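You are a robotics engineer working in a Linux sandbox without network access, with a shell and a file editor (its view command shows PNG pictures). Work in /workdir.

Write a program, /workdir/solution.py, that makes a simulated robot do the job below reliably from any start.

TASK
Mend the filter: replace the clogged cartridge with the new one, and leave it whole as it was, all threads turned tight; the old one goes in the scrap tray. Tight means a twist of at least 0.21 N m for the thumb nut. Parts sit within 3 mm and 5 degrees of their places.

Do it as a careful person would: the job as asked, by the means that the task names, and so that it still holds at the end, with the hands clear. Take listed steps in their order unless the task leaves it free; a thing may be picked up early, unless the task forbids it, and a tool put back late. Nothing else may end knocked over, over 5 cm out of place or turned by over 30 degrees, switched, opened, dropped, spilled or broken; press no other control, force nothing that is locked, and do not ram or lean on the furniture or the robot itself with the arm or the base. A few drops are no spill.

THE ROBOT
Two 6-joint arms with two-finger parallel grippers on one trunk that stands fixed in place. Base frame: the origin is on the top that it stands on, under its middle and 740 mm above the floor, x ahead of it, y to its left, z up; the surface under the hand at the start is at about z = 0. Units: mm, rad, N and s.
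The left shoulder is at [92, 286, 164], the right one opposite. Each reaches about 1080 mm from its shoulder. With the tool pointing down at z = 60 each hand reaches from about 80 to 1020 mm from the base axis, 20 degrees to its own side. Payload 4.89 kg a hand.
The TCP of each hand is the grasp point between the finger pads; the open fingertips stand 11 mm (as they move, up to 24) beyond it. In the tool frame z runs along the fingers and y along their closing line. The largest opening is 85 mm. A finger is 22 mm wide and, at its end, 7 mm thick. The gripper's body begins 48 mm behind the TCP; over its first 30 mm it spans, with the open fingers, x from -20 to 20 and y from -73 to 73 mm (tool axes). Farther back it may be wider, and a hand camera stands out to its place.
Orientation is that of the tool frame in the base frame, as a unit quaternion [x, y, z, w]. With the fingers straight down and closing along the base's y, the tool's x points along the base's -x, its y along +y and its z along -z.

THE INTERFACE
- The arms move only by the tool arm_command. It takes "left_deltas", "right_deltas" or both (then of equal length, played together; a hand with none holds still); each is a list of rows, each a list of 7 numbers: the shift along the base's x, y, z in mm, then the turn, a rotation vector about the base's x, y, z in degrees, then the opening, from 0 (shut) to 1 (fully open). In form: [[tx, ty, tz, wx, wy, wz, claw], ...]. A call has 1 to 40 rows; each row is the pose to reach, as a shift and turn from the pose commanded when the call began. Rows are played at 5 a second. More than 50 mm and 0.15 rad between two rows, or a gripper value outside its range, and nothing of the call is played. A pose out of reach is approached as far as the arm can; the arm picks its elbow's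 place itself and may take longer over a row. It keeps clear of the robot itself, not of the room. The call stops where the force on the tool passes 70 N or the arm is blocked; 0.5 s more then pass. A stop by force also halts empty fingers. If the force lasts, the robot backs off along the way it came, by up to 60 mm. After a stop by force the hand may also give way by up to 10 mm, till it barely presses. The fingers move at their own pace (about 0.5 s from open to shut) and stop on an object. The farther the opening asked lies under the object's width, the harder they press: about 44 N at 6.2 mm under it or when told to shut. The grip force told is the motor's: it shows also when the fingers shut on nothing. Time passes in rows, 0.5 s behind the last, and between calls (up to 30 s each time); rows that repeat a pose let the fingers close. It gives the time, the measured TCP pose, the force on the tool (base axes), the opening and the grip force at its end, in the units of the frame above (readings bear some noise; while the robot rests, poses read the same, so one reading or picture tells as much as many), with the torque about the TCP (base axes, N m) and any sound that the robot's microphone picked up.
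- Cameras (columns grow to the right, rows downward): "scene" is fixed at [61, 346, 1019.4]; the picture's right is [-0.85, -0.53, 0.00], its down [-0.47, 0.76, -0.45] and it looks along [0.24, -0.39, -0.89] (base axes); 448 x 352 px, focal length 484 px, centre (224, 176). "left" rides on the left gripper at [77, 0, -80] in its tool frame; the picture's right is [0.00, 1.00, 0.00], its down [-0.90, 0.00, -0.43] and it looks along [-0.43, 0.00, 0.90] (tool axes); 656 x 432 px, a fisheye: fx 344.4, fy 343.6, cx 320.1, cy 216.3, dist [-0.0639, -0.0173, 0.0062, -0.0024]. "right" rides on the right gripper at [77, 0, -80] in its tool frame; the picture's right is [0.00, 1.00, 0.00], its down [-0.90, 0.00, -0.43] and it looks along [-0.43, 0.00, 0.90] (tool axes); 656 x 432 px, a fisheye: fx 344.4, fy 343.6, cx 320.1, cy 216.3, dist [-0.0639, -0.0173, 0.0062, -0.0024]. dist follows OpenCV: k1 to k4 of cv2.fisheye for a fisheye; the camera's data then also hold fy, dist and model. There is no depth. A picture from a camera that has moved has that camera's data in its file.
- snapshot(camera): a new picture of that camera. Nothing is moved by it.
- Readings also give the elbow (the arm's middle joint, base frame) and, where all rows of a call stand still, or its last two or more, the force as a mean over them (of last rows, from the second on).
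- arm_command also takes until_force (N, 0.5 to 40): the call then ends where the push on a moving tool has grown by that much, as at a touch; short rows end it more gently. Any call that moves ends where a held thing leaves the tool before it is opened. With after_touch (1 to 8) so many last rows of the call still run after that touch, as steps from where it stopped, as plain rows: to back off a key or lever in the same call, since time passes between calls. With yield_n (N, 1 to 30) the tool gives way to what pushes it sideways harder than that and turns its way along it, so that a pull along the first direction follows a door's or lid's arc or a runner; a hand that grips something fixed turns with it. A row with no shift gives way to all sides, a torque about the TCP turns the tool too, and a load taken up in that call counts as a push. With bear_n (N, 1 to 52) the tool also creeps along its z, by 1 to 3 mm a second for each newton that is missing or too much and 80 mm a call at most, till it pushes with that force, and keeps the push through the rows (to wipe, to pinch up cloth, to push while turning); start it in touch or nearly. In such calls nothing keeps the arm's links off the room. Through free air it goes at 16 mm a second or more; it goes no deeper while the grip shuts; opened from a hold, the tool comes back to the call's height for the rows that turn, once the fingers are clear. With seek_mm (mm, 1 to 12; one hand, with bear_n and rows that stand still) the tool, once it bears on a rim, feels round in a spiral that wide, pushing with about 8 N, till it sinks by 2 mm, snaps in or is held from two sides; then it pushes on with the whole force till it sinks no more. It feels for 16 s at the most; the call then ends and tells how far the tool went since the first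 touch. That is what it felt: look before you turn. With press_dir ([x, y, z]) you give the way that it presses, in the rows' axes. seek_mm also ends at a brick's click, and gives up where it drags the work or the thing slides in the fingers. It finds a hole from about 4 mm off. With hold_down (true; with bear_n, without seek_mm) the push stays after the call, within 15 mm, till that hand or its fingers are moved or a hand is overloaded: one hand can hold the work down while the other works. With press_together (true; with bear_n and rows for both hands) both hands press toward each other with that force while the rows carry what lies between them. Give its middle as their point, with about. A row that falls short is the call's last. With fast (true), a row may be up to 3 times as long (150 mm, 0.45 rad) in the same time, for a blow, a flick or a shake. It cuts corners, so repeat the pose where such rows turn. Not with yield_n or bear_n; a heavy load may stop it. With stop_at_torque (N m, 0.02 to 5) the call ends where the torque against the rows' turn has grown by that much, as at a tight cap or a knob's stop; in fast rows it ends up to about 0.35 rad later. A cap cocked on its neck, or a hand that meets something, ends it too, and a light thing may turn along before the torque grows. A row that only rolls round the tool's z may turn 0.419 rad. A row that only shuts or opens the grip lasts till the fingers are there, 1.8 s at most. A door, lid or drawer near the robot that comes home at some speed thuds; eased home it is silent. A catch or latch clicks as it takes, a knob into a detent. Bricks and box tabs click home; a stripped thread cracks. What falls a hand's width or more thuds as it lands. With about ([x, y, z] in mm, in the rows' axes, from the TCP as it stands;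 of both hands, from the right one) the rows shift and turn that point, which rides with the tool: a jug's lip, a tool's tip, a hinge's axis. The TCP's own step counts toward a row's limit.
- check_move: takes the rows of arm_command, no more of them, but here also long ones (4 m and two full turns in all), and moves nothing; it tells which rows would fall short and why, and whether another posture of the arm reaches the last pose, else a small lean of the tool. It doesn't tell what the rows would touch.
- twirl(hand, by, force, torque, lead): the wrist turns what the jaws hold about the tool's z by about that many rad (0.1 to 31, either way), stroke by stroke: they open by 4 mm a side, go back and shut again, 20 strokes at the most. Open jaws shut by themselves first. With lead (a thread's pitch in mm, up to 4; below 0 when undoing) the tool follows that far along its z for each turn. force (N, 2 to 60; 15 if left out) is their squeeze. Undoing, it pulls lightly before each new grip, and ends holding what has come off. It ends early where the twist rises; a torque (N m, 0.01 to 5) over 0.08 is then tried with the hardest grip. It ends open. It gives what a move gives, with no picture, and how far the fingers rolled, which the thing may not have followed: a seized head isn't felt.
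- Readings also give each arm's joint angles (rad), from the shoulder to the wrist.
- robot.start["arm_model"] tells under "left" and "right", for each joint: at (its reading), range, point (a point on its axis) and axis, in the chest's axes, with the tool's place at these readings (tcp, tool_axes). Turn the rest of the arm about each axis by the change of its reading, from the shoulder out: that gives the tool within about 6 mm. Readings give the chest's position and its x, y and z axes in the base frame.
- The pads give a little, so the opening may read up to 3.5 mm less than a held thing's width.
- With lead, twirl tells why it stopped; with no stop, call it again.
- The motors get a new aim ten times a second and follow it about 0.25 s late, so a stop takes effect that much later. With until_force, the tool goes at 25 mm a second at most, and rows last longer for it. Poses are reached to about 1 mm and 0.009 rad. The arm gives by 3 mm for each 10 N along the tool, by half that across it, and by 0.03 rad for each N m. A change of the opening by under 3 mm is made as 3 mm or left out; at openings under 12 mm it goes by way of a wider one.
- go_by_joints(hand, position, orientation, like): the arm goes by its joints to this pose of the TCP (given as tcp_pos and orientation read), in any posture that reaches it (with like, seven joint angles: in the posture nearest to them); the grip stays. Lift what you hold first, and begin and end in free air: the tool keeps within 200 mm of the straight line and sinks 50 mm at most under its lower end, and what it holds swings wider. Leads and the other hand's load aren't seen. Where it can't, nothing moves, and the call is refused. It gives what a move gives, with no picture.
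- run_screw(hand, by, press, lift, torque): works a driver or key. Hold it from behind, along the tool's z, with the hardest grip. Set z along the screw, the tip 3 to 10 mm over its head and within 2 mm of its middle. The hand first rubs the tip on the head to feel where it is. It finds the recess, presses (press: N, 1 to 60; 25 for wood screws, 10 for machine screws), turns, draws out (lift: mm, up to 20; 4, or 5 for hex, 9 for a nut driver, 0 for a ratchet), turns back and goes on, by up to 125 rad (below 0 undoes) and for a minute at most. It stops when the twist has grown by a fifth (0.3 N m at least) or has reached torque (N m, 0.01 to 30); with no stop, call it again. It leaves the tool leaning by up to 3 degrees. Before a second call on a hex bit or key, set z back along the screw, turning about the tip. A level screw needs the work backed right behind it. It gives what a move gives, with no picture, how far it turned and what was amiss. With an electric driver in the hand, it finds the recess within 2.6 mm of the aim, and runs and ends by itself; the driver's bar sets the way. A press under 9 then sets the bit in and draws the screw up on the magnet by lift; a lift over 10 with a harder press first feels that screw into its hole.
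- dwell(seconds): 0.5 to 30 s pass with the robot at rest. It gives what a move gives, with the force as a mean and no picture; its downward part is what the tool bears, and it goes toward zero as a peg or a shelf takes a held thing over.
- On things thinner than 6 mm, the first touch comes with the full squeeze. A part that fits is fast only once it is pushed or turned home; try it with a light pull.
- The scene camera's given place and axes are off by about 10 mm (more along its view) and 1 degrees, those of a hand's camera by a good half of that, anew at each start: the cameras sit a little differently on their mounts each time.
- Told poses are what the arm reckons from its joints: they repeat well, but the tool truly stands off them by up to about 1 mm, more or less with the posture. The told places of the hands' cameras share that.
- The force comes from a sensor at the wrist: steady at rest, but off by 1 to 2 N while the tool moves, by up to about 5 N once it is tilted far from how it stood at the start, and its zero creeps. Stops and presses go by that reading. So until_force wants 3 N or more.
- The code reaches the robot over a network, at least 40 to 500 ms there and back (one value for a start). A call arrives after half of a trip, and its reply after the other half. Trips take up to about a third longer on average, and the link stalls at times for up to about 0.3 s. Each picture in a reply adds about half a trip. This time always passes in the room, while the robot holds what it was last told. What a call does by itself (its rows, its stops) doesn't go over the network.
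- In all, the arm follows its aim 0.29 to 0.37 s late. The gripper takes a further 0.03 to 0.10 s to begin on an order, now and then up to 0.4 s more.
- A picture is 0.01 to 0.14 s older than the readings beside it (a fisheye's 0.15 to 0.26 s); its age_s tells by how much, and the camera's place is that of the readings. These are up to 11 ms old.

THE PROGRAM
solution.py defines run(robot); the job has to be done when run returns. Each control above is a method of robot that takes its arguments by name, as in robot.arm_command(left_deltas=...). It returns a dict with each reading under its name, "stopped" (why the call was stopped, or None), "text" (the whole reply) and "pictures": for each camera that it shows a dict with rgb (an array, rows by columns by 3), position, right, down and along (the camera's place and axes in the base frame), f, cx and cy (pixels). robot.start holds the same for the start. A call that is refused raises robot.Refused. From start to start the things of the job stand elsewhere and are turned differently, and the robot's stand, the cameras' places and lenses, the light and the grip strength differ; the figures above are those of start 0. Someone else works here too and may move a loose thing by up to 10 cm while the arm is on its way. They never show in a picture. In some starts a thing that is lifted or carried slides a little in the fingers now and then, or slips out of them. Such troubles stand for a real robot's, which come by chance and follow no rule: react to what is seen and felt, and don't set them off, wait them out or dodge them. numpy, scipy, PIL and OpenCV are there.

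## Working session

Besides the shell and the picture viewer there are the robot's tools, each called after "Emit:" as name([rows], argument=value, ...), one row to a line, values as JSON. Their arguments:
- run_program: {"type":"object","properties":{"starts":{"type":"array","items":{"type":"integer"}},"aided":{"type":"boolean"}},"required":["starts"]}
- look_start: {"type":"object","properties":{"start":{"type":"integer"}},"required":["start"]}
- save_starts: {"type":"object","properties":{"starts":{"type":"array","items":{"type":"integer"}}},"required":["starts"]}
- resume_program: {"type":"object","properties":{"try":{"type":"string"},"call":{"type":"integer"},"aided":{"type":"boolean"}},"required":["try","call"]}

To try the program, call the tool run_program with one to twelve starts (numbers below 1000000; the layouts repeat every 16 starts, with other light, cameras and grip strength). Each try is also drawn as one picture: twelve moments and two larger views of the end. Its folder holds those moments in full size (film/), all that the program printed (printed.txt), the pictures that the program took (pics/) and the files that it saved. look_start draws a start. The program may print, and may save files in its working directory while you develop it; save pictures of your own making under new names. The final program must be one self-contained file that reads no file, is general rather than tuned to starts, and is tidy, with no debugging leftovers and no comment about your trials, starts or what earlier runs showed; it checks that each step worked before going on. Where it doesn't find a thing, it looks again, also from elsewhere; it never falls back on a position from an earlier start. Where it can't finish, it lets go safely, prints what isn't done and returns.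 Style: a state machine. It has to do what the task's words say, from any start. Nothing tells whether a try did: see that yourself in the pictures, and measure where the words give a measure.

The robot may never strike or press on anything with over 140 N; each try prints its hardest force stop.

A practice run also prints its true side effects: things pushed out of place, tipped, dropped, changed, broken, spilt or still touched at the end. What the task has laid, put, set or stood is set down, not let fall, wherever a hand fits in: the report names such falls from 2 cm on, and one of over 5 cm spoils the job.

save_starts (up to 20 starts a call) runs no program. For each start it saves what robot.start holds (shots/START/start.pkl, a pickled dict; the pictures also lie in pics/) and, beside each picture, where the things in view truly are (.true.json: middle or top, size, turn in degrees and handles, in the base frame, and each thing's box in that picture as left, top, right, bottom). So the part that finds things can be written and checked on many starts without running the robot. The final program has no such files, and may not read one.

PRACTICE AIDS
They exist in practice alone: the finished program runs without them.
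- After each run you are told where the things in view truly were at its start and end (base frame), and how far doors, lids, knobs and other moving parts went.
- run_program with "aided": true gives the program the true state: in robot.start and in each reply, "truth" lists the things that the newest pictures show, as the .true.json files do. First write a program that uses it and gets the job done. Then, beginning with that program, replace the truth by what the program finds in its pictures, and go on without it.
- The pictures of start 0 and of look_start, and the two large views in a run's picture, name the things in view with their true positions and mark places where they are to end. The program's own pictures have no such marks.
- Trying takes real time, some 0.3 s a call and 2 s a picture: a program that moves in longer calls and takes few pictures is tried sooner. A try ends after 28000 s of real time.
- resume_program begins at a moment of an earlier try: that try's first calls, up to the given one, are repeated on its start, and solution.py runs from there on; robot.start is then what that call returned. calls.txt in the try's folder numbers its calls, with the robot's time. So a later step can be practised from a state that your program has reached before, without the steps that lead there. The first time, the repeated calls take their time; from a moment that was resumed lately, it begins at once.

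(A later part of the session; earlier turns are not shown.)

```bash
cd /workdir && ls && ls runs && cat dev/base.py && cat dev/e11.py
```

```text
dev
pics
runs
shots
solution.py
start0
002_start1
003_start0
004_start0
005_start0
006_start0
007_start0
008_start0
009_start0
010_start0
011_start11
012_start1
012_start2
012_start3
012_start4
012_start5
012_start6
013_start10
013_start11
013_start12
013_start13
013_start14
013_start15
013_start6
013_start7
013_start8
013_start9
import numpy as np
from scipy.spatial.transform import Rotation as Rot

DOWN = Rot.from_quat([0, 1, 0, 0])

def down(yaw_deg=0.0, pitch_deg=0.0):
    return Rot.from_euler('z', yaw_deg, degrees=True) * Rot.from_euler('y', -pitch_deg, degrees=True) * DOWN

def brief(r):
    return ' | '.join(l for l in r['text'].split('\n') if not l.startswith(('left_','right_','chest','t:','left joints','right joints')))

def truth(r, name):
    return [t for t in r.get('truth', []) if name in t['name']]

class Arm:
    """Tracks commanded position p, unwrapped yaw (deg), pitch (deg), opening (mm)."""
    def __init__(self, robot, side):
        self.robot, self.side = robot, side
        self.r = robot.start
        self.op = min(85.0, self.r[side + '_opening'])
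        self.sync()
        if self.r[side + '_grasp_force'] > 5: self.op = max(0, self.op - 7)
    def sync(self):
        self.p = self.pos
        self.R = self.rot
        q = self.get('joint angles')
        self.yaw = np.degrees(q[6] - q[0]) * (1 if self.side == 'left' else -1)
        self.pitch = 0.0
    def get(self, k): return np.array(self.r[self.side + '_' + k])
    @property
    def pos(self): return self.get('tcp_pos')
    @property
    def rot(self): return Rot.from_quat(self.get('orientation'))
    @property
    def F(self): return self.get('contact_force')
    def play(self, way, **kw):
        """way: list of (p, yaw, pitch, opening), absolute"""
        for i in range(0, len(way), 40):
            part = way[i:i+40]
            rows = []
            for p, yaw, pitch, op in part:
                w = (down(yaw, pitch) * self.R.inv()).as_rotvec(degrees=True)
                rows.append([float(v) for v in (*(np.array(p) - self.p), *w, np.clip(op / 85.0, 0, 1))])
            self.r = self.robot.arm_command(**{self.side + '_deltas': rows}, **kw)
            p, self.yaw, self.pitch, self.op = part[-1]
            self.p, self.R = np.array(p, float), down(self.yaw, self.pitch)
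            if 'out of reach' in self.r['text']:
                print('REACH', brief(self.r)); self.sync(); break
            if self.r['stopped']:
                if kw.get('until_force'):
                    self.p[2] = self.pos[2]
                else:
                    self.sync()
                break
        return self.r
    def line(self, a, b, step=45.0, astep=8.0):
        pa, pb = np.array(a[0], float), np.array(b[0], float)
        pure = np.linalg.norm(pb - pa) < 3 and a[2] == b[2] == 0
        n = int(max(1, np.ceil(np.linalg.norm(pb - pa) / step), np.ceil(np.hypot(b[1] - a[1], b[2] - a[2]) / (23.5 if pure else astep))))
        return [(pa + (pb - pa) * k / n, a[1] + (b[1] - a[1]) * k / n, a[2] + (b[2] - a[2]) * k / n, b[3]) for k in range(1, n + 1)]
    @property
    def state(self): return (self.p.copy(), self.yaw, self.pitch, self.op)
    def move(self, p=None, yaw=None, pitch=None, op=None, z=None, dz=None, step=45.0, hold=0, **kw):
        p = self.p.copy() if p is None else np.array(p, float)
        if z is not None: p[2] = z
        if dz is not None: p[2] += dz
        b = (p, self.yaw if yaw is None else yaw, self.pitch if pitch is None else pitch, self.op if op is None else op)
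        way = self.line(self.state, b, step)
        return self.play(way + [way[-1]] * hold, **kw)
    def show(self, tag=''):
        e = (self.rot * self.R.inv()).as_rotvec(degrees=True)
        print(tag, 't', self.r['t'], 'cmd', self.p.round(1), round(self.yaw), 'err', (self.pos - self.p).round(1), e.round(1), 'F', self.F, 'M', self.get('moment'), 'open', self.get('opening'), 'gf', self.get('grasp_force'), brief(self.r)[:110])
    def snap(self): return self.robot.snapshot(camera=self.side)
def put(L, xy, z, op, yaw=0, up=270):
    L.move([*xy, L.p[2]], yaw=yaw)
    L.move(z=z + 6)
    L.move(z=z - 6, step=2, until_force=4); L.show('touch')
    L.move(op=op, hold=3); L.show('open')
    L.move(z=up)
def tell(r):
    for t in r['truth']:
        if not any(k in t['name'] for k in ('bottle', 'leaflet', 'tray')): print('    ', *t.values())
import pickle, builtins
LOG = open('log.txt', 'w')
def print(*a): builtins.print(*a, file=LOG, flush=True)
N = [0]
def shot(L, tag):
    r = L.snap(); p = r['pictures'][L.side]
    pickle.dump(dict(pic=p, truth=r['truth'], pos=L.pos, quat=L.get('orientation'), opening=float(L.get('opening')), tag=tag), open('shot%03d_%s.pkl' % (N[0], tag.replace(' ', '')), 'wb')); N[0] += 1
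    return r
def where(r, name, near=None):
    t = [t for t in r['truth'] if name in t['name']]
    if near is not None: t.sort(key=lambda t: np.linalg.norm(np.array(t.get('centre', t.get('top')))[:len(near)] - near))
    return t[0] if t else None
def xy(t): return np.array(t.get('centre', t.get('top'))[:2], float)
def rel(L, name, tag):
    t = where(L.r, name, L.pos)
    b = brief(L.r)
    if 'force on the tool changed' in b: b = 'TOUCH ' + b.split('tool got')[-1]
    if t: print('REL', name, tag, 't', L.r['t'], 'tcp', L.pos, 'rel', [round(float(v), 1) for v in np.array(t['centre']) - L.pos], 'tilt', t['tilt'], 'yaw', t['yaw'], 'open', L.get('opening'), L.get('grasp_force'), b[:200])
    else: print('REL', name, tag, 'unseen', b[:200])
# name: (height, seat z, tcp above foot, width, open, radius)
P = {'nut': (13, 185, 25.5, 28, 46, 14), 'yoke': (12, 173, 25, 24, 46, 50), 'bell': (148, 24, 154, 32, 54, 39), 'screen': (123, 24, 134, 18, 42, 31),
     'cap': (21, 104, 32, 22, 44, 24), 'clogged': (80, 24, 78, 52, 72, 26), 'new cart': (80, 24, 78, 52, 72, 26)}
class Lost(Exception): pass
def rect(c, size, yaw):
    g = np.array([(a, b) for a in np.linspace(-size[0] / 2, size[0] / 2, 21) for b in np.linspace(-size[1] / 2, size[1] / 2, 11)])
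    return g @ Rot.from_euler('z', yaw, degrees=True).as_matrix()[:2, :2].T + c
def run(robot):
    try: job(robot)
    except Lost as e: print('LOST', e); builtins.print('LOST', e)
def job(robot):
    L = Arm(robot, 'left'); R = Arm(robot, 'right')
    R.move([420, -480, 420])
    C = xy(where(robot.start, 'bell'))
    for p in ([380, 300], [230, -40], [370, -130]):
        L.move([*p, 380], yaw=0, hold=1); shot(L, 'survey')
    for yaw, z in ((-180, 270), (-90, 270), (90, 270), (0, 270)):
        L.move([*C, z], yaw=yaw, hold=1); shot(L, 'calib')
    S = robot.start
    tray, leaf, new = where(S, 'tray'), where(S, 'filter leaflet'), where(S, 'new cart')
    obst = [(rect(xy(tray), (130, 110), tray['yaw']), 0), (rect(xy(leaf), (420, 193), leaf['yaw']), 15), (rect(C + [10, 0], (120, 150), 0), 0), (rect(xy(new), (52, 52), 0), 20), (rect(np.array([30, 0]), (120, 100), 0), 40)]
    G = np.array([(x, y) for x in range(150, 460, 10) for y in range(-260, 431, 10) if np.hypot(x - 60, y - 420) > 285 and (y > -120 or x > 300)], float)
    spot = {}
    for key, name in (('bell', 'bell'), ('screen', 'screen'), ('cap', 'cap'), ('yoke', 'yoke'), ('n0', 'nut'), ('n1', 'nut')):
        rad = P[name][5]
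        d = np.min([np.linalg.norm(G[:, None] - o[None], axis=2).min(1) - m for o, m in obst], axis=0) - rad
        k = np.argmax(np.minimum(d, 45) - 0.02 * np.linalg.norm(G - C - [40, 150], axis=1))
        spot[key] = G[k]; print(key, G[k], d[k])
        obst.append((rect(G[k], (24, 152) if name == 'yoke' else (2 * rad, 2 * rad), 0), 15 if key in ('bell', 'screen') else 0))
    def check(name, tag):
        rel(L, name, tag)
        if L.get('opening') < P[name][3] - 4.5 or L.r['stopped'] and 'force on the tool changed' not in L.r['stopped']:
            print('TEXT', brief(L.r)); shot(L, 'lost'); L.move(op=85, z=400); shot(L, 'lost'); rel(L, name, 'lost'); raise Lost(name)
    def take(name, c, foot, yaw, up):
        h, _, g, w, op, _ = P[name]
        for k in range(3):
            L.move([*c, L.p[2]], yaw=yaw, op=op)
            L.move(z=foot + g + 70, hold=1); r = shot(L, 'hover_' + name)
            t = where(r, name, c)
            c2 = xy(t)
            if np.linalg.norm(c2 - c) < 3: break
            print('MOVED', name, c, t); L.move(z=270); c = c2
        L.move(z=foot + g + 25); L.move(z=foot + g, step=8, until_force=6); rel(L, name, 'down')
        L.move(op=0, hold=2); check(name, 'grip'); shot(L, 'gripped_' + name)
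        L.move(dz=30, step=10); check(name, 'lift')
        L.move(z=up, step=25); check(name, 'lift')
    def put(name, c, foot, yaw, clear=15):
        h, _, g, w, op, _ = P[name]
        L.move([*c, L.p[2]], yaw=yaw); check(name, 'carry')
        L.move(z=foot + g + clear, hold=1); check(name, 'lower'); shot(L, 'held_' + name)
        t = where(L.r, name, L.pos); off = xy(t) - L.pos[:2]
        if np.linalg.norm(off) > 1.6: L.move([*(c - off), L.p[2]])
        L.move(z=foot + g - 5, step=5, until_force=8); check(name, 'touch')
        for k in range(3):
            t = where(L.r, name, L.pos)
            if t['foot_top_z'][0] < foot + 2: break
            print('STUCK', t)
            L.play([L.state] * 3, bear_n=8, seek_mm=4); print(brief(L.r)); L.sync(); rel(L, name, 'seek')
            L.move(z=foot + g - 5, step=5, until_force=8); check(name, 'touch')
    def leave(name, foot, up):
        L.move(op=P[name][4], hold=2); L.move(z=foot + P[name][2] + 70, hold=1); shot(L, 'left_' + name); rel(L, name, 'left'); L.move(z=up)
    def limits():
        mid = L.yaw - np.degrees(L.get('joint angles')[6]); return mid - 165, mid + 165
    for key, dy in (('n0', 62), ('n1', -62)):
        L.move([*(C + [0, dy]), 270], yaw=0, op=42); L.move(z=210.5)
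        lo, hi = limits(); p = L.p.copy()
        for k in range(12):
            way = [(p, L.yaw, 0, 37)] * 2
            way += L.line(way[-1], (p, lo, 0, 37)); way += [(p, lo, 0, 0)] * 3
            p = p + [0, 0, 330 / 360]
            way += L.line(way[-1], (p + [0, 0, 0.5], hi, 0, 0)); way += [(p + [0, 0, 2.5], hi, 0, 0)] * 3
            L.play(way); L.show('stroke')
            if L.F[2] > -2.5: break
        L.move(dz=12, step=4); check('nut', 'lift'); L.move(z=250); check('nut', 'lift')
        put('nut', spot[key], 0, 0); leave('nut', 0, 270)
    for name, up, yaw, yaw2 in (('yoke', 250, 90, 90), ('bell', 365, 45, 0), ('screen', 345, 45, 0), ('cap', 250, 45, 0)):
        take(name, C, P[name][1], yaw, up); put(name, spot[name], 0, yaw2); leave(name, 0, 270)
    take('clogged', C, 24, 45, 290)
    L.move([*xy(tray), 290], yaw=0, hold=1); r = shot(L, 'overtray'); t = where(r, 'tray'); print('TRAY', tray, t)
    put('clogged', xy(t), 4, 0); leave('clogged', 4, 270)
    c = xy(new)
    take('new cart', c, 0, -60 if c[1] > 150 else 0 if c[0] > 170 else -90, 290); put('new cart', C, 24, 45, 100); leave('new cart', 24, 270)
    for name, up, yaw, yaw2, clear in (('cap', 250, 45, 0, 20), ('screen', 345, 45, 0, 110), ('bell', 365, 45, 0, 133), ('yoke', 250, 90, 90, 35)):
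        take(name, spot[name], 0, yaw2, up); put(name, C, P[name][1], yaw, clear); leave(name, P[name][1], 270)
    for key, dy in (('n1', -62), ('n0', 62)):
        take('nut', spot[key], 0, 0, 250); put('nut', C + [0, dy], 191, 0, 18)
        lo, hi = limits(); p = np.array([*(C + [0, dy]), L.p[2]])
        L.move(op=37, hold=2); L.move(p)
        done = False
        for k in range(9):
            way = [(p, L.yaw, 0, 37)] * 2
            way += L.line(way[-1], (p, hi, 0, 37)); way += [(p, hi, 0, 0)] * 3
            L.play(way)
            q = p - [0, 0, 330 / 360]
            L.play(L.line(L.state, (q - [0, 0, 1.0 if k == 0 else 0], lo, 0, 0)), stop_at_torque=0.12); p = q
            L.show('screw'); rel(L, 'nut', 'screw')
            if L.r['stopped']: break
        for k in range(25):
            if L.yaw < lo + 5:
                L.move(op=37, hold=2); L.move(yaw=hi - 100); L.move(op=0, hold=3)
            L.move(yaw=L.yaw - 3, hold=2); L.show('tight'); rel(L, 'nut', 'tight')
            if L.get('moment')[2] > 0.36: break
        L.move(op=42, hold=2); L.move(z=270, hold=1); L.move(yaw=0, hold=1); shot(L, 'done')
    builtins.print('DONE')
```

```bash
cd /workdir && for s in 6 7 13; do echo "=== $s"; cat runs/013_start$s/log.txt | cut -c1-220 | head -120; done
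```

```text
=== 6
bell [350. 260.] 51.0
screen [350. 390.] 45.0
cap [190. 160.] 46.178344238091
yoke [220. -60.] 39.44271909999159
n0 [300. -40.] 45.105112194086196
n1 [440. 170.] 40.93273537333964
stroke t 36.4 cmd [310.  157.  213.9] 140 err [ 0.   0.  -2.8] [ 0.2 -0.2 -0.1] F [ 0.4 -0.5 -6.7] M [-0.02 -0.08  0.  ] open 27.8 gf 36.7 
stroke t 45.6 cmd [310.  157.  214.8] 140 err [ 0.  -0.1 -2.3] [ 0.1 -0.3 -0.1] F [ 0.6 -1.  -6.3] M [ 0.09 -0.11 -0.03] open 27.4 gf 36.6 
stroke t 54.7 cmd [310.  157.  215.7] 140 err [ 0.1  0.  -2.5] [ 0.1 -0.  -0.1] F [ 0.8 -0.6 -6. ] M [ 0.01 -0.04 -0.02] open 27.4 gf 37.2 
stroke t 63.9 cmd [310.  157.  216.7] 140 err [ 0.1 -0.2 -2.5] [ 0.   0.1 -0.1] F [ 0.3 -0.5 -6.1] M [ 0.01 -0.04 -0.02] open 27.4 gf 36.7 
stroke t 73.0 cmd [310.  157.  217.6] 140 err [ 0.2  0.  -2.7] [0.  0.1 0.1] F [ 1.  -0.4 -7.1] M [ 0.01  0.01 -0.03] open 27.4 gf 37.0 
stroke t 82.2 cmd [310.  157.  218.5] 140 err [-0.2  0.1 -2.8] [-0.1 -0.1 -0.1] F [ 0.4 -0.7 -6.9] M [ 0.03 -0.05 -0.02] open 27.4 gf 36.9 
stroke t 91.5 cmd [310.  157.  219.4] 140 err [ 0.2  0.1 -0.5] [0.1 0.1 0. ] F [-0.2  0.  -0.7] M [ 0.   -0.04 -0.01] open 27.4 gf 36.3 
REL nut lift t 93.0 tcp [309.6 157.  231.1] rel [0.4, 0.0, -20.1] tilt 0 yaw 62.0 open 27.4 36.7 
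REL nut lift t 94.3 tcp [309.9 157.  249.8] rel [0.1, 0.0, -19.8] tilt 0 yaw 62.0 open 27.4 36.8 
REL nut carry t 98.8 tcp [300.1 -39.9 250.1] rel [-0.1, -0.1, -20.1] tilt 0 yaw -78.0 open 27.4 36.1 
REL nut lower t 100.6 tcp [300.5 -43.8 109.2] rel [-0.5, 0.8, -20.2] tilt 2 yaw -79.0 open 27.4 37.0 stops so far: 1, the hardest at 70 N | stopped in row 6 (left hand): the force on the tool passed its limit at 70 N (th
TEXT stops so far: 1, the hardest at 70 N | stopped in row 6 (left hand): the force on the tool passed its limit at 70 N (the readings are from after the stop); the commanded pose is now the measured one
REL nut lost t 103.4 tcp [299.8 -43.6 401.1] rel [10.2, 76.6, -210.1] tilt 0 yaw -90.0 open 85.1 0.1 heard: thud | stops so far: 1, the hardest at 70 N
LOST nut
=== 7
bell [350. 260.] 51.0
screen [350. 390.] 45.0
cap [190. 160.] 46.178344238091
yoke [190.  70.] 11.980390271855697
n0 [450. 340.] 42.56814934033156
n1 [450. 430.] 40.58448102845921
stroke t 38.5 cmd [310.  157.  213.9] 140 err [ 0.1 -0.1 -2.6] [ 0.1 -0.   0. ] F [ 0.6 -0.8 -5.8] M [ 0.07 -0.01 -0.02] open 27.6 gf 47.2 
stroke t 47.8 cmd [310.  157.  214.8] 140 err [ 0.1  0.2 -2.2] [ 0.3  0.  -0.1] F [ 1.1 -0.7 -6.2] M [0.03 0.05 0.01] open 27.2 gf 46.5 
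stroke t 57.0 cmd [310.  157.  215.7] 140 err [ 0.1  0.1 -2.6] [ 0.2 -0.2  0. ] F [ 0.8 -0.9 -6.5] M [ 0.08 -0.06 -0.01] open 27.2 gf 46.6 
stroke t 66.2 cmd [310.  157.  216.7] 140 err [ 0.   0.1 -2.3] [ 0.1 -0.  -0.1] F [-0.1 -1.  -6.4] M [ 0.06 -0.05 -0.02] open 27.2 gf 46.8 
stroke t 75.4 cmd [310.  157.  217.6] 140 err [ 0.   0.  -2.3] [ 0.1 -0.   0. ] F [ 0.4 -0.4 -6.1] M [ 0.03 -0.02 -0.03] open 27.2 gf 47.0 
stroke t 84.7 cmd [310.  157.  218.5] 140 err [ 0.3 -0.1 -2.6] [ 0.1  0.2 -0.1] F [ 0.3 -0.2 -6.2] M [ 0.01 -0.11  0.  ] open 27.2 gf 46.5 
stroke t 93.9 cmd [310.  157.  219.4] 140 err [ 0.1  0.2 -0.7] [-0.  -0.  -0.1] F [-0.4 -0.1 -0.6] M [ 0.04 -0.08  0.01] open 27.2 gf 46.8 
REL nut lift t 95.5 tcp [309.8 157.4 231.7] rel [0.2, -0.4, -19.7] tilt 0 yaw 64.0 open 27.2 46.6 
REL nut lift t 96.7 tcp [309.8 157.4 250.2] rel [0.2, -0.4, -20.2] tilt 0 yaw 64.0 open 27.2 46.8 
REL nut carry t 101.5 tcp [450.3 340.3 249.9] rel [-0.3, -0.3, -19.9] tilt 0 yaw -76.0 open 27.2 46.4 
REL nut lower t 103.7 tcp [449.8 340.2  40.9] rel [0.2, -0.2, -19.9] tilt 0 yaw -76.0 open 27.2 46.1 
REL nut touch t 106.2 tcp [449.6 340.   26. ] rel [0.4, 0.0, -19.0] tilt 0 yaw -76.0 open 27.2 46.5 TOUCH 
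REL nut left t 109.6 tcp [450.1 339.9  95.5] rel [-0.1, 0.1, -88.5] tilt 0 yaw -76.0 open 46.3 0.0 
stroke t 124.0 cmd [310.   33.  213.9] 125 err [ 0.  -0.1 -2.4] [ 0.1  0.1 -0.1] F [ 0.8 -0.8 -8.6] M [ 0.02 -0.02 -0.01] open 27.6 gf 46.7 
stroke t 133.3 cmd [310.   33.  214.8] 125 err [ 0.5 -0.3 -2.1] [-0.2 -0.1 -0.1] F [ 1.  -0.3 -6. ] M [ 0.04 -0.06  0.01] open 27.6 gf 47.4 
stroke t 142.5 cmd [310.   33.  215.7] 125 err [ 0.3 -0.2 -2.6] [ 0.1 -0.1  0.1] F [ 0.5 -0.6 -6.2] M [ 0.02 -0.06  0.  ] open 27.6 gf 47.1 
stroke t 151.8 cmd [310.   33.  216.7] 125 err [ 0.   0.  -2.6] [ 0.  -0.2  0.1] F [ 0.4 -0.9 -6.3] M [ 0.04 -0.06  0.  ] open 27.6 gf 47.2 
stroke t 161.0 cmd [310.   33.  217.6] 125 err [ 0.2 -0.1 -2.6] [-0.  -0.3 -0.1] F [ 0.7 -0.8 -6.3] M [ 0.05 -0.04  0.  ] open 27.6 gf 46.9 
stroke t 170.2 cmd [310.   33.  218.5] 125 err [ 0.1  0.1 -2.5] [ 0.3 -0.   0.1] F [ 0.2 -0.8 -6.2] M [ 0.05 -0.06 -0.01] open 27.6 gf 46.7 
stroke t 179.4 cmd [310.   33.  219.4] 125 err [-0.2  0.1 -0.4] [0.1 0.2 0.1] F [ 0.  -0.2 -0.3] M [ 0.04 -0.02  0.  ] open 27.6 gf 46.6 
REL nut lift t 181.0 tcp [309.9  33.1 231.6] rel [0.1, -0.1, -19.6] tilt 0 yaw 57.0 open 27.6 47.2 
REL nut lift t 182.2 tcp [310.1  33.  249.7] rel [-0.1, 0.0, -19.7] tilt 0 yaw 57.0 open 27.6 46.7 
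REL nut carry t 186.4 tcp [449.9 430.2 250.2] rel [0.1, -0.2, -19.2] tilt 0 yaw -68.0 open 27.6 46.5 
REL nut lower t 188.6 tcp [449.8 430.2  40.5] rel [0.2, -0.2, -19.5] tilt 0 yaw -67.0 open 27.6 47.3 
REL nut touch t 191.1 tcp [450.3 430.2  25.9] rel [0.7, -0.2, -18.9] tilt 0 yaw -68.0 open 27.6 47.1 TOUCH 
REL nut left t 194.5 tcp [449.6 429.9  95.5] rel [1.4, 0.1, -88.5] tilt 0 yaw -68.0 open 46.3 0.0 
REL yoke down t 205.4 tcp [309.7  94.9 197.8] rel [0.3, 0.1, -18.8] tilt 0 yaw -90.0 open 46.3 0.1 
REL yoke grip t 207.3 tcp [309.7  94.9 198.1] rel [0.3, 0.1, -19.1] tilt 0 yaw -90.0 open 23.9 46.8 
REL yoke lift t 209.4 tcp [309.6  95.  228.2] rel [0.4, 0.0, -20.2] tilt 0 yaw -90.0 open 23.9 46.7 
REL yoke lift t 210.6 tcp [309.5  95.1 249.5] rel [0.5, -0.1, -19.5] tilt 0 yaw -90.0 open 23.9 46.4 
REL yoke carry t 212.3 tcp [189.2  70.3 249.8] rel [-0.2, -0.3, -19.8] tilt 0 yaw -90.0 open 23.9 46.7 
REL yoke lower t 214.6 tcp [189.6  70.5  39.9] rel [0.4, 0.5, -19.9] tilt 0 yaw -90.0 open 23.9 46.5 
REL yoke touch t 217.0 tcp [190.   70.2  25.4] rel [0.0, -0.2, -19.4] tilt 0 yaw -90.0 open 23.9 46.7 TOUCH 
REL yoke left t 220.5 tcp [189.9  70.5  95.3] rel [0.1, -0.5, -89.3] tilt 0 yaw -90.0 open 46.1 0.1 
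REL bell down t 230.2 tcp [310.   95.2 178.1] rel [0.0, -0.2, -80.1] tilt 0 yaw -90.0 open 54.0 0.1 
REL bell grip t 232.2 tcp [309.9  95.3 178.5] rel [0.1, -0.3, -80.5] tilt 0 yaw -90.0 open 32.1 46.7 
REL bell lift t 234.4 tcp [309.6  95.6 207.9] rel [-0.6, -0.6, -79.9] tilt 0 yaw -90.0 open 32.1 46.4 
REL bell lift t 236.8 tcp [309.6  94.9 365.3] rel [-0.6, 0.1, -80.3] tilt 0 yaw -90.0 open 32.1 46.5 
REL bell carry t 239.1 tcp [349.6 259.9 365.2] rel [0.4, 0.1, -80.2] tilt 0 yaw -135.0 open 32.1 46.4 
REL bell lower t 241.3 tcp [349.8 260.5 169.4] rel [0.2, -0.5, -80.4] tilt 0 yaw -135.0 open 32.1 46.6 
REL bell touch t 243.8 tcp [350.5 260.5 154.5] rel [0.5, 0.5, -80.5] tilt 0 yaw -135.0 open 32.1 46.8 TOUCH 
REL bell left t 247.3 tcp [349.8 259.6 223.9] rel [1.2, 1.4, -149.9] tilt 0 yaw -135.0 open 54.0 0.1 
REL screen down t 256.6 tcp [309.6  94.5 158.2] rel [0.4, 0.5, -72.2] tilt 0 yaw -90.0 open 42.0 0.1 
REL screen grip t 258.4 tcp [309.5  94.6 158.4] rel [0.5, 0.4, -72.4] tilt 0 yaw -90.0 open 18.1 46.4 
REL screen lift t 260.6 tcp [309.6  94.2 188.3] rel [0.4, 0.8, -72.3] tilt 0 yaw -90.0 open 18.1 47.3 
REL screen lift t 263.0 tcp [309.5  94.9 345.1] rel [0.5, 0.1, -73.1] tilt 0 yaw -90.0 open 18.1 46.7 
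REL screen carry t 265.4 tcp [349.7 390.4 345. ] rel [1.3, -0.4, -73.0] tilt 0 yaw -135.0 open 18.1 46.8 
REL screen lower t 267.6 tcp [349.6 389.7 148.9] rel [0.4, 0.3, -72.9] tilt 0 yaw -135.0 open 18.1 46.4 
REL screen touch t 270.1 tcp [350.1 389.8 134.2] rel [0.9, 0.2, -72.2] tilt 0 yaw -135.0 open 18.1 47.5 TOUCH 
REL screen left t 273.5 tcp [350.  389.7 204.3] rel [1.0, 0.3, -142.3] tilt 0 yaw -135.0 open 41.6 0.0 
REL cap down t 283.3 tcp [310.   94.6 136.6] rel [0.0, 0.4, -21.6] tilt 0 yaw -90.0 open 44.8 0.1 
REL cap grip t 285.1 tcp [310.   94.6 136.7] rel [0.0, 0.4, -21.7] tilt 0 yaw -90.0 open 22.0 46.4 
REL cap lift t 287.3 tcp [309.7  95.2 166.2] rel [0.3, -0.2, -22.2] tilt 0 yaw -90.0 open 22.0 47.0 
REL cap lift t 289.1 tcp [309.4  95.1 250.6] rel [0.6, -0.1, -22.6] tilt 0 yaw -90.0 open 22.0 47.1 
REL cap carry t 291.3 tcp [189.4 160.2 249.8] rel [-0.4, -0.2, -21.8] tilt 0 yaw -135.0 open 22.0 46.3 
REL cap lower t 293.5 tcp [190.  160.2  47.3] rel [0.0, -0.2, -22.3] tilt 0 yaw -135.0 open 22.0 46.5 
REL cap touch t 295.5 tcp [189.9 160.2  44.4] rel [0.1, -0.2, -22.4] tilt 1 yaw -136.0 open 22.0 46.5 TOUCH 
STUCK {'name': 'red end cap', 'centre': [190.0, 160.0, 22.0], 'size': [48.0, 48.0, 21.0], 'yaw': -136.0, 'tilt': 1, 'foot_top_z': [11.0, 33.0]}
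the left tool went since the first touch: [0.6, 0.4, 0.0]
REL cap seek t 313.1 tcp [190.5 160.6  44.2] rel [0.5, -0.6, -22.2] tilt 1 yaw -136.0 open 22.0 46.9 the left tool went since the first touch: [0.6, 0.4, 0.0]
REL cap touch t 314.5 tcp [191.  160.6  43.5] rel [0.0, -0.6, -21.5] tilt 3 yaw -136.0 open 22.0 47.0 TOUCH 
STUCK {'name': 'red end cap', 'centre': [191.0, 160.0, 22.0], 'size': [48.0, 48.0, 21.0], 'yaw': -136.0, 'tilt': 3, 'foot_top_z': [10.0, 34.0]}
the left tool went since the first touch: [-0.4, 0.7, 0.1]
REL cap seek t 332.1 tcp [190.4 161.1  43.7] rel [-0.4, -0.1, -21.7] tilt 3 yaw -136.0 open 22.0 47.5 the left tool went since the first touch: [-0.4, 0.7, 0.1]
REL cap touch t 333.5 tcp [190.7 161.1  43.6] rel [0.3, -0.1, -21.6] tilt 3 yaw -136.0 open 22.0 47.2 TOUCH 
STUCK {'name': 'red end cap', 'centre': [191.0, 161.0, 22.0], 'size': [48.0, 48.0, 21.0], 'yaw': -136.0, 'tilt': 3, 'foot_top_z': [10.0, 34.0]}
the left tool went since the first touch: [-0.6, 0.7, 0.1]
REL cap seek t 351.1 tcp [190.2 162.6  43.5] rel [-0.2, 0.4, -21.5] tilt 2 yaw -136.0 open 22.0 47.1 the left tool went since the first touch: [-0.6, 0.7, 0.1]
REL cap touch t 352.4 tcp [190.4 162.7  43.5] rel [-0.4, 0.3, -21.5] tilt 2 yaw -136.0 open 22.0 46.7 TOUCH 
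REL cap left t 355.9 tcp [189.6 163.9 101.8] rel [1.4, 2.1, -83.8] tilt 21 yaw -138.0 open 44.8 0.1 
REL clogged down t 366.0 tcp [310.   96.3 102. ] rel [0.0, -1.3, -38.0] tilt 0 yaw -90.0 open 72.8 0.1 
REL clogged grip t 367.8 tcp [310.1  96.2 102.3] rel [-1.1, -1.2, -38.3] tilt 0 yaw -90.0 open 50.4 46.4 
REL clogged lift t 370.0 tcp [309.9  96.5 131.9] rel [-0.9, -0.5, -37.9] tilt 0 yaw -90.0 open 50.4 46.8 
REL clogged lift t 371.8 tcp [309.5  96.5 237.4] rel [-0.5, -1.5, -173.4] tilt 0 yaw -92.0 open 0.0 37.3 stopped in row 5 (left hand): the held thing left the tool; the commanded pose is now the measured one
TEXT stopped in row 5 (left hand): the held thing left the tool; the commanded pose is now the measured one
REL clogged lost t 374.1 tcp [309.3  96.7 400.2] rel [-0.3, -1.7, -336.2] tilt 0 yaw -92.0 open 85.3 0.0 
LOST clogged
=== 13
bell [350. 260.] 51.0
screen [350. 390.] 45.0
cap [190. 160.] 46.178344238091
yoke [410. -50.] 18.779489126709336
n0 [200.  70.] 46.207972893961475
n1 [450. 340.] 42.56814934033156
stroke t 36.1 cmd [310.  157.  213.9] 140 err [-0.1 -0.2 -2.6] [ 0.2 -0.2 -0.1] F [ 0.9 -0.2 -7.1] M [ 0.02  0.   -0.03] open 27.2 gf 44.4 
stroke t 45.2 cmd [310.  157.  214.8] 140 err [-0.2  0.  -2.5] [-0.1  0.1  0.2] F [ 0.8 -0.2 -6.6] M [-0.01 -0.05  0.  ] open 27.2 gf 44.5 
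stroke t 54.4 cmd [310.  157.  215.7] 140 err [ 0.  -0.2 -2.7] [ 0.2 -0.1  0.2] F [ 0.5 -0.4 -6.7] M [ 0.02 -0.08  0.  ] open 27.2 gf 45.1 
stroke t 63.5 cmd [310.  157.  216.7] 140 err [ 0.  -0.1 -2.6] [ 0.   0.1 -0.1] F [ 0.8 -0.1 -9.2] M [-0.01 -0.03 -0.03] open 27.2 gf 44.7 
stroke t 72.6 cmd [310.  157.  217.6] 140 err [ 0.2 -0.4 -2.4] [-0.  -0.4  0.4] F [ 2.2 -4.2 -5.3] M [ 0.02 -0.04 -0.02] open 27.2 gf 45.0 
stroke t 81.8 cmd [310.  157.  218.5] 140 err [ 0.2 -0.4 -2.3] [ 0.2 -0.1  0. ] F [ 0.7  0.  -6.3] M [ 0.02 -0.04 -0.02] open 27.2 gf 45.0 
stroke t 90.9 cmd [310.  157.  219.4] 140 err [ 0.1 -0.1 -0.6] [-0.1  0.   0. ] F [ 0.1 -0.2 -0.9] M [ 0.02  0.01 -0.03] open 27.2 gf 44.5 
REL nut lift t 92.4 tcp [309.8 157.1 231.6] rel [-0.8, -0.1, -19.6] tilt 0 yaw 64.0 open 27.2 45.2 
REL nut lift t 93.6 tcp [309.5 157.1 249.9] rel [-0.5, -0.1, -19.9] tilt 0 yaw 64.0 open 27.2 44.6 
REL nut carry t 98.1 tcp [199.8  70.5 249.7] rel [0.2, -0.5, -19.7] tilt 0 yaw -76.0 open 27.2 44.5 
REL nut lower t 100.2 tcp [200.   69.9  40.5] rel [1.0, 0.1, -23.5] tilt 0 yaw -75.0 open 26.9 44.1 
REL nut touch t 102.3 tcp [200.2  70.3  29.2] rel [0.8, -0.3, -22.2] tilt 0 yaw -75.0 open 26.9 45.4 TOUCH 
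REL nut left t 105.5 tcp [199.6  70.6  95.2] rel [1.4, -0.6, -88.2] tilt 0 yaw -75.0 open 46.4 0.0 
stroke t 118.4 cmd [310.   33.  213.9] 125 err [ 0.1 -0.5 -2.4] [ 0.2 -0.1  0.3] F [ 0.5 -0.2 -6.5] M [ 0.   -0.03 -0.01] open 28.2 gf 44.9 
stroke t 127.5 cmd [310.   33.  214.8] 125 err [-0.1  0.  -2.1] [-0.  -0.   0.1] F [ 0.8  0.  -6.5] M [-0.04 -0.03 -0.01] open 28.2 gf 45.4 
stroke t 136.7 cmd [310.   33.  215.7] 125 err [-0.1  0.  -2.4] [ 0.1 -0.1  0.1] F [ 0.2 -0.1 -6.5] M [-0.04 -0.05 -0.01] open 28.2 gf 45.1 
stroke t 145.8 cmd [310.   33.  216.7] 125 err [-0.1  0.1 -2.7] [ 0.1  0.1 -0. ] F [ 0.5 -0.7 -7. ] M [ 0.04 -0.04  0.01] open 28.2 gf 44.3 
stroke t 154.9 cmd [310.   33.  217.6] 125 err [-0.2 -0.1 -2.5] [0.2 0.  0.2] F [ 0.4 -0.2 -6.4] M [-0.03 -0.02 -0.02] open 28.2 gf 44.8 
stroke t 164.1 cmd [310.   33.  218.5] 125 err [-0.3  0.1 -2.6] [ 0.1 -0.1 -0.2] F [ 0.3 -0.7 -6.9] M [ 0.02 -0.02  0.  ] open 28.2 gf 44.9 
stroke t 173.2 cmd [310.   33.  219.4] 125 err [-0.3  0.  -0.3] [ 0.1  0.2 -0.3] F [ 0.1  0.  -1. ] M [ 0.    0.01 -0.01] open 27.5 gf 44.8 
REL nut lift t 174.7 tcp [309.8  33.1 231. ] rel [0.2, -0.1, -19.0] tilt 0 yaw 59.0 open 27.5 44.3 
REL nut lift t 175.8 tcp [309.8  33.1 249.5] rel [0.2, -0.1, -19.5] tilt 0 yaw 60.0 open 27.5 44.8 
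REL nut carry t 180.0 tcp [450.  340.  249.9] rel [0.0, 0.0, -18.9] tilt 0 yaw -65.0 open 27.5 45.0 
REL nut lower t 182.1 tcp [450.4 339.7  40.4] rel [-0.4, 0.3, -19.4] tilt 0 yaw -65.0 open 27.5 44.8 
REL nut touch t 184.4 tcp [450.  339.7  25.7] rel [0.0, 0.3, -18.7] tilt 0 yaw -65.0 open 27.5 44.5 TOUCH 
REL nut left t 187.6 tcp [449.7 339.7  95.5] rel [0.3, 0.3, -88.5] tilt 0 yaw -65.0 open 45.4 0.1 
REL yoke down t 198.1 tcp [309.7  95.2 198.1] rel [0.3, -0.2, -19.1] tilt 0 yaw -90.0 open 45.4 0.1 
REL yoke grip t 199.8 tcp [309.7  95.3 198.4] rel [0.3, -0.3, -19.4] tilt 0 yaw -90.0 open 24.0 44.4 
REL yoke lift t 201.7 tcp [309.6  95.4 227.8] rel [0.4, -0.4, -19.8] tilt 0 yaw -90.0 open 24.0 44.3 
REL yoke lift t 202.8 tcp [309.8  95.4 250.3] rel [0.2, -0.4, -20.3] tilt 0 yaw -90.0 open 24.0 44.2 
REL yoke carry t 204.6 tcp [410.2 -50.2 249.8] rel [-0.2, 0.2, -19.8] tilt 0 yaw -90.0 open 24.0 44.3 
REL yoke lower t 206.7 tcp [410.7 -50.6  41.7] rel [-0.7, -0.4, -19.7] tilt 11 yaw -90.0 open 24.0 44.2 
REL yoke touch t 208.3 tcp [410.7 -50.2  41. ] rel [0.3, 0.2, -19.0] tilt 12 yaw -90.0 open 24.0 44.4 TOUCH 
REL yoke left t 211.6 tcp [409.8 -49.9  94.9] rel [1.2, -0.1, -72.9] tilt 12 yaw -90.0 open 46.1 0.0 
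REL bell down t 220.8 tcp [310.   94.8 177.8] rel [0.0, 0.2, -79.8] tilt 0 yaw -90.0 open 54.1 0.1 
REL bell grip t 222.5 tcp [309.8  94.9 178.1] rel [0.2, 0.1, -80.1] tilt 0 yaw -90.0 open 32.0 43.9 
REL bell lift t 224.5 tcp [310.1  95.2 208.3] rel [-0.1, -0.2, -80.3] tilt 0 yaw -90.0 open 32.0 44.6 
REL bell lift t 226.8 tcp [309.8  95.7 365.2] rel [0.2, -0.7, -80.2] tilt 0 yaw -90.0 open 32.0 44.7 
REL bell carry t 228.9 tcp [349.9 260.2 364.8] rel [0.1, 0.8, -79.8] tilt 0 yaw -135.0 open 32.0 44.5 
REL bell lower t 231.0 tcp [350.  260.4 168.8] rel [0.0, 0.6, -79.8] tilt 0 yaw -135.0 open 32.0 44.2 
REL bell touch t 233.3 tcp [350.  260.6 154.1] rel [0.0, 0.4, -80.1] tilt 0 yaw -135.0 open 32.0 44.7 TOUCH 
REL bell left t 236.6 tcp [349.8 260.4 223.9] rel [0.2, 0.6, -149.9] tilt 0 yaw -135.0 open 54.1 0.0 
REL screen down t 245.3 tcp [309.7  95.  158. ] rel [0.3, 0.0, -72.0] tilt 0 yaw -90.0 open 41.9 0.1 
REL screen grip t 247.0 tcp [309.7  95.  158. ] rel [0.3, 0.0, -72.0] tilt 0 yaw -90.0 open 17.9 44.7 
REL screen lift t 249.0 tcp [309.5  95.  187.8] rel [0.5, 0.0, -72.8] tilt 0 yaw -90.0 open 17.9 45.6 
REL screen lift t 251.3 tcp [309.5  95.2 345. ] rel [0.5, -0.2, -73.0] tilt 0 yaw -90.0 open 17.9 44.4 
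REL screen carry t 253.7 tcp [350.  389.7 344.8] rel [0.0, 0.3, -72.8] tilt 0 yaw -135.0 open 17.9 44.4 
REL screen lower t 255.8 tcp [350.  390.  148.5] rel [0.0, 0.0, -72.5] tilt 0 yaw -135.0 open 17.9 44.9 
REL screen touch t 258.0 tcp [350.  390.2 134.1] rel [0.0, -0.2, -72.1] tilt 0 yaw -135.0 open 17.9 45.0 TOUCH 
REL screen left t 261.3 tcp [349.9 389.9 203.7] rel [0.1, 0.1, -141.7] tilt 0 yaw -135.0 open 41.6 0.1 
REL cap down t 270.4 tcp [310.4  95.2 136.2] rel [-0.4, -0.2, -21.2] tilt 0 yaw -90.0 open 44.8 0.0 
REL cap grip t 272.1 tcp [310.3  95.2 136.2] rel [-0.3, -0.2, -21.2] tilt 0 yaw -90.0 open 22.1 45.1 
REL cap lift t 274.1 tcp [310.   95.4 166. ] rel [0.0, -0.4, -22.0] tilt 0 yaw -90.0 open 22.1 44.9 
REL cap lift t 275.9 tcp [309.8  95.5 250.3] rel [-0.8, -0.5, -21.3] tilt 0 yaw -90.0 open 22.1 45.3 
REL cap carry t 278.1 tcp [190.4 160.4 249.4] rel [-0.4, -0.4, -21.4] tilt 0 yaw -135.0 open 22.1 45.0 
REL cap lower t 280.2 tcp [189.6 160.5  47.1] rel [-0.6, 0.5, -22.1] tilt 0 yaw -135.0 open 22.1 44.8 
REL cap touch t 282.4 tcp [190.3 159.5  31.8] rel [-0.3, 0.5, -20.8] tilt 0 yaw -135.0 open 22.1 44.9 TOUCH 
REL cap left t 285.7 tcp [189.9 160.2 102.4] rel [0.1, -0.2, -91.4] tilt 0 yaw -135.0 open 44.5 0.0 
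REL clogged down t 295.2 tcp [310.2  95.2 101.8] rel [-0.2, -0.2, -37.8] tilt 0 yaw -90.0 open 72.3 0.0 
REL clogged grip t 297.0 tcp [310.2  95.2 102. ] rel [-0.2, -0.2, -38.0] tilt 0 yaw -90.0 open 49.9 44.7 
REL clogged lift t 298.9 tcp [309.9  95.4 132.4] rel [0.1, -0.4, -38.4] tilt 0 yaw -90.0 open 49.9 44.6 
REL clogged lift t 301.2 tcp [310.2  95.3 290.8] rel [-0.2, -0.3, -38.8] tilt 0 yaw -90.0 open 49.9 44.1 
TRAY {'name': 'scrap tray', 'top': [372.0, -180.0, 4.0], 'size': [120.0, 100.0], 'yaw': -109.0} {'name': 'scrap tray', 'top': [372.0, -180.0, 4.0], 'size': [120.0, 100.0], 'yaw': -109.0}
REL clogged carry t 305.2 tcp [ 371.9 -179.3  289.9] rel [0.1, -0.7, -37.9] tilt 0 yaw -135.0 open 49.9 44.9 
REL clogged lower t 307.3 tcp [ 372.1 -180.1   96.9] rel [-0.1, 0.1, -37.9] tilt 0 yaw -135.0 open 49.9 44.8 
REL clogged touch t 309.6 tcp [ 372.5 -179.6   82.5] rel [-0.5, -0.4, -38.5] tilt 0 yaw -135.0 open 49.9 44.5 TOUCH 
REL clogged left t 312.8 tcp [ 372.2 -179.7  151.7] rel [-0.2, -0.3, -107.7] tilt 0 yaw -135.0 open 72.3 0.1 
REL new cart down t 321.6 tcp [248.3 -81.1  77.9] rel [-0.3, 0.1, -37.9] tilt 0 yaw 156.0 open 72.3 0.1 
REL new cart grip t 323.4 tcp [248.2 -81.2  78.3] rel [-1.2, 0.2, -38.3] tilt 0 yaw 156.0 open 51.5 44.6 
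REL new cart lift t 325.3 tcp [248. -81. 108.] rel [-1.0, 0.0, -38.0] tilt 0 yaw 156.0 open 51.5 45.6 
REL new cart lift t 327.8 tcp [247.7 -81.4 290.1] rel [-0.7, 0.4, -38.1] tilt 0 yaw 156.0 open 51.5 45.2 
REL new cart carry t 330.0 tcp [310.2  94.9 289.7] rel [-0.2, -0.9, -38.7] tilt 0 yaw -153.0 open 50.9 41.5 
REL new cart lower t 331.5 tcp [309.7  95.4 202.4] rel [-0.7, -0.4, -38.4] tilt 0 yaw -153.0 open 50.9 41.0 
REL new cart touch t 337.1 tcp [310.2  94.7 102.1] rel [-0.2, -0.7, -38.1] tilt 0 yaw -152.0 open 50.9 41.3 TOUCH 
REL new cart left t 340.4 tcp [310.1  94.8 172.3] rel [-0.1, -0.8, -108.3] tilt 0 yaw -152.0 open 73.0 0.0 
REL cap down t 349.9 tcp [189.9 160.1  32.4] rel [-7.9, 63.9, -21.4] tilt 0 yaw -133.0 open 44.5 0.0 
REL cap grip t 351.8 tcp [189.9 160.1  32.3] rel [-7.9, 63.9, -21.3] tilt 0 yaw -133.0 open 0.0 23.8 
TEXT 
REL cap lost t 355.1 tcp [189.5 160.4 399.8] rel [-7.5, 63.6, -388.8] tilt 0 yaw -133.0 open 85.1 0.0 
LOST cap
```

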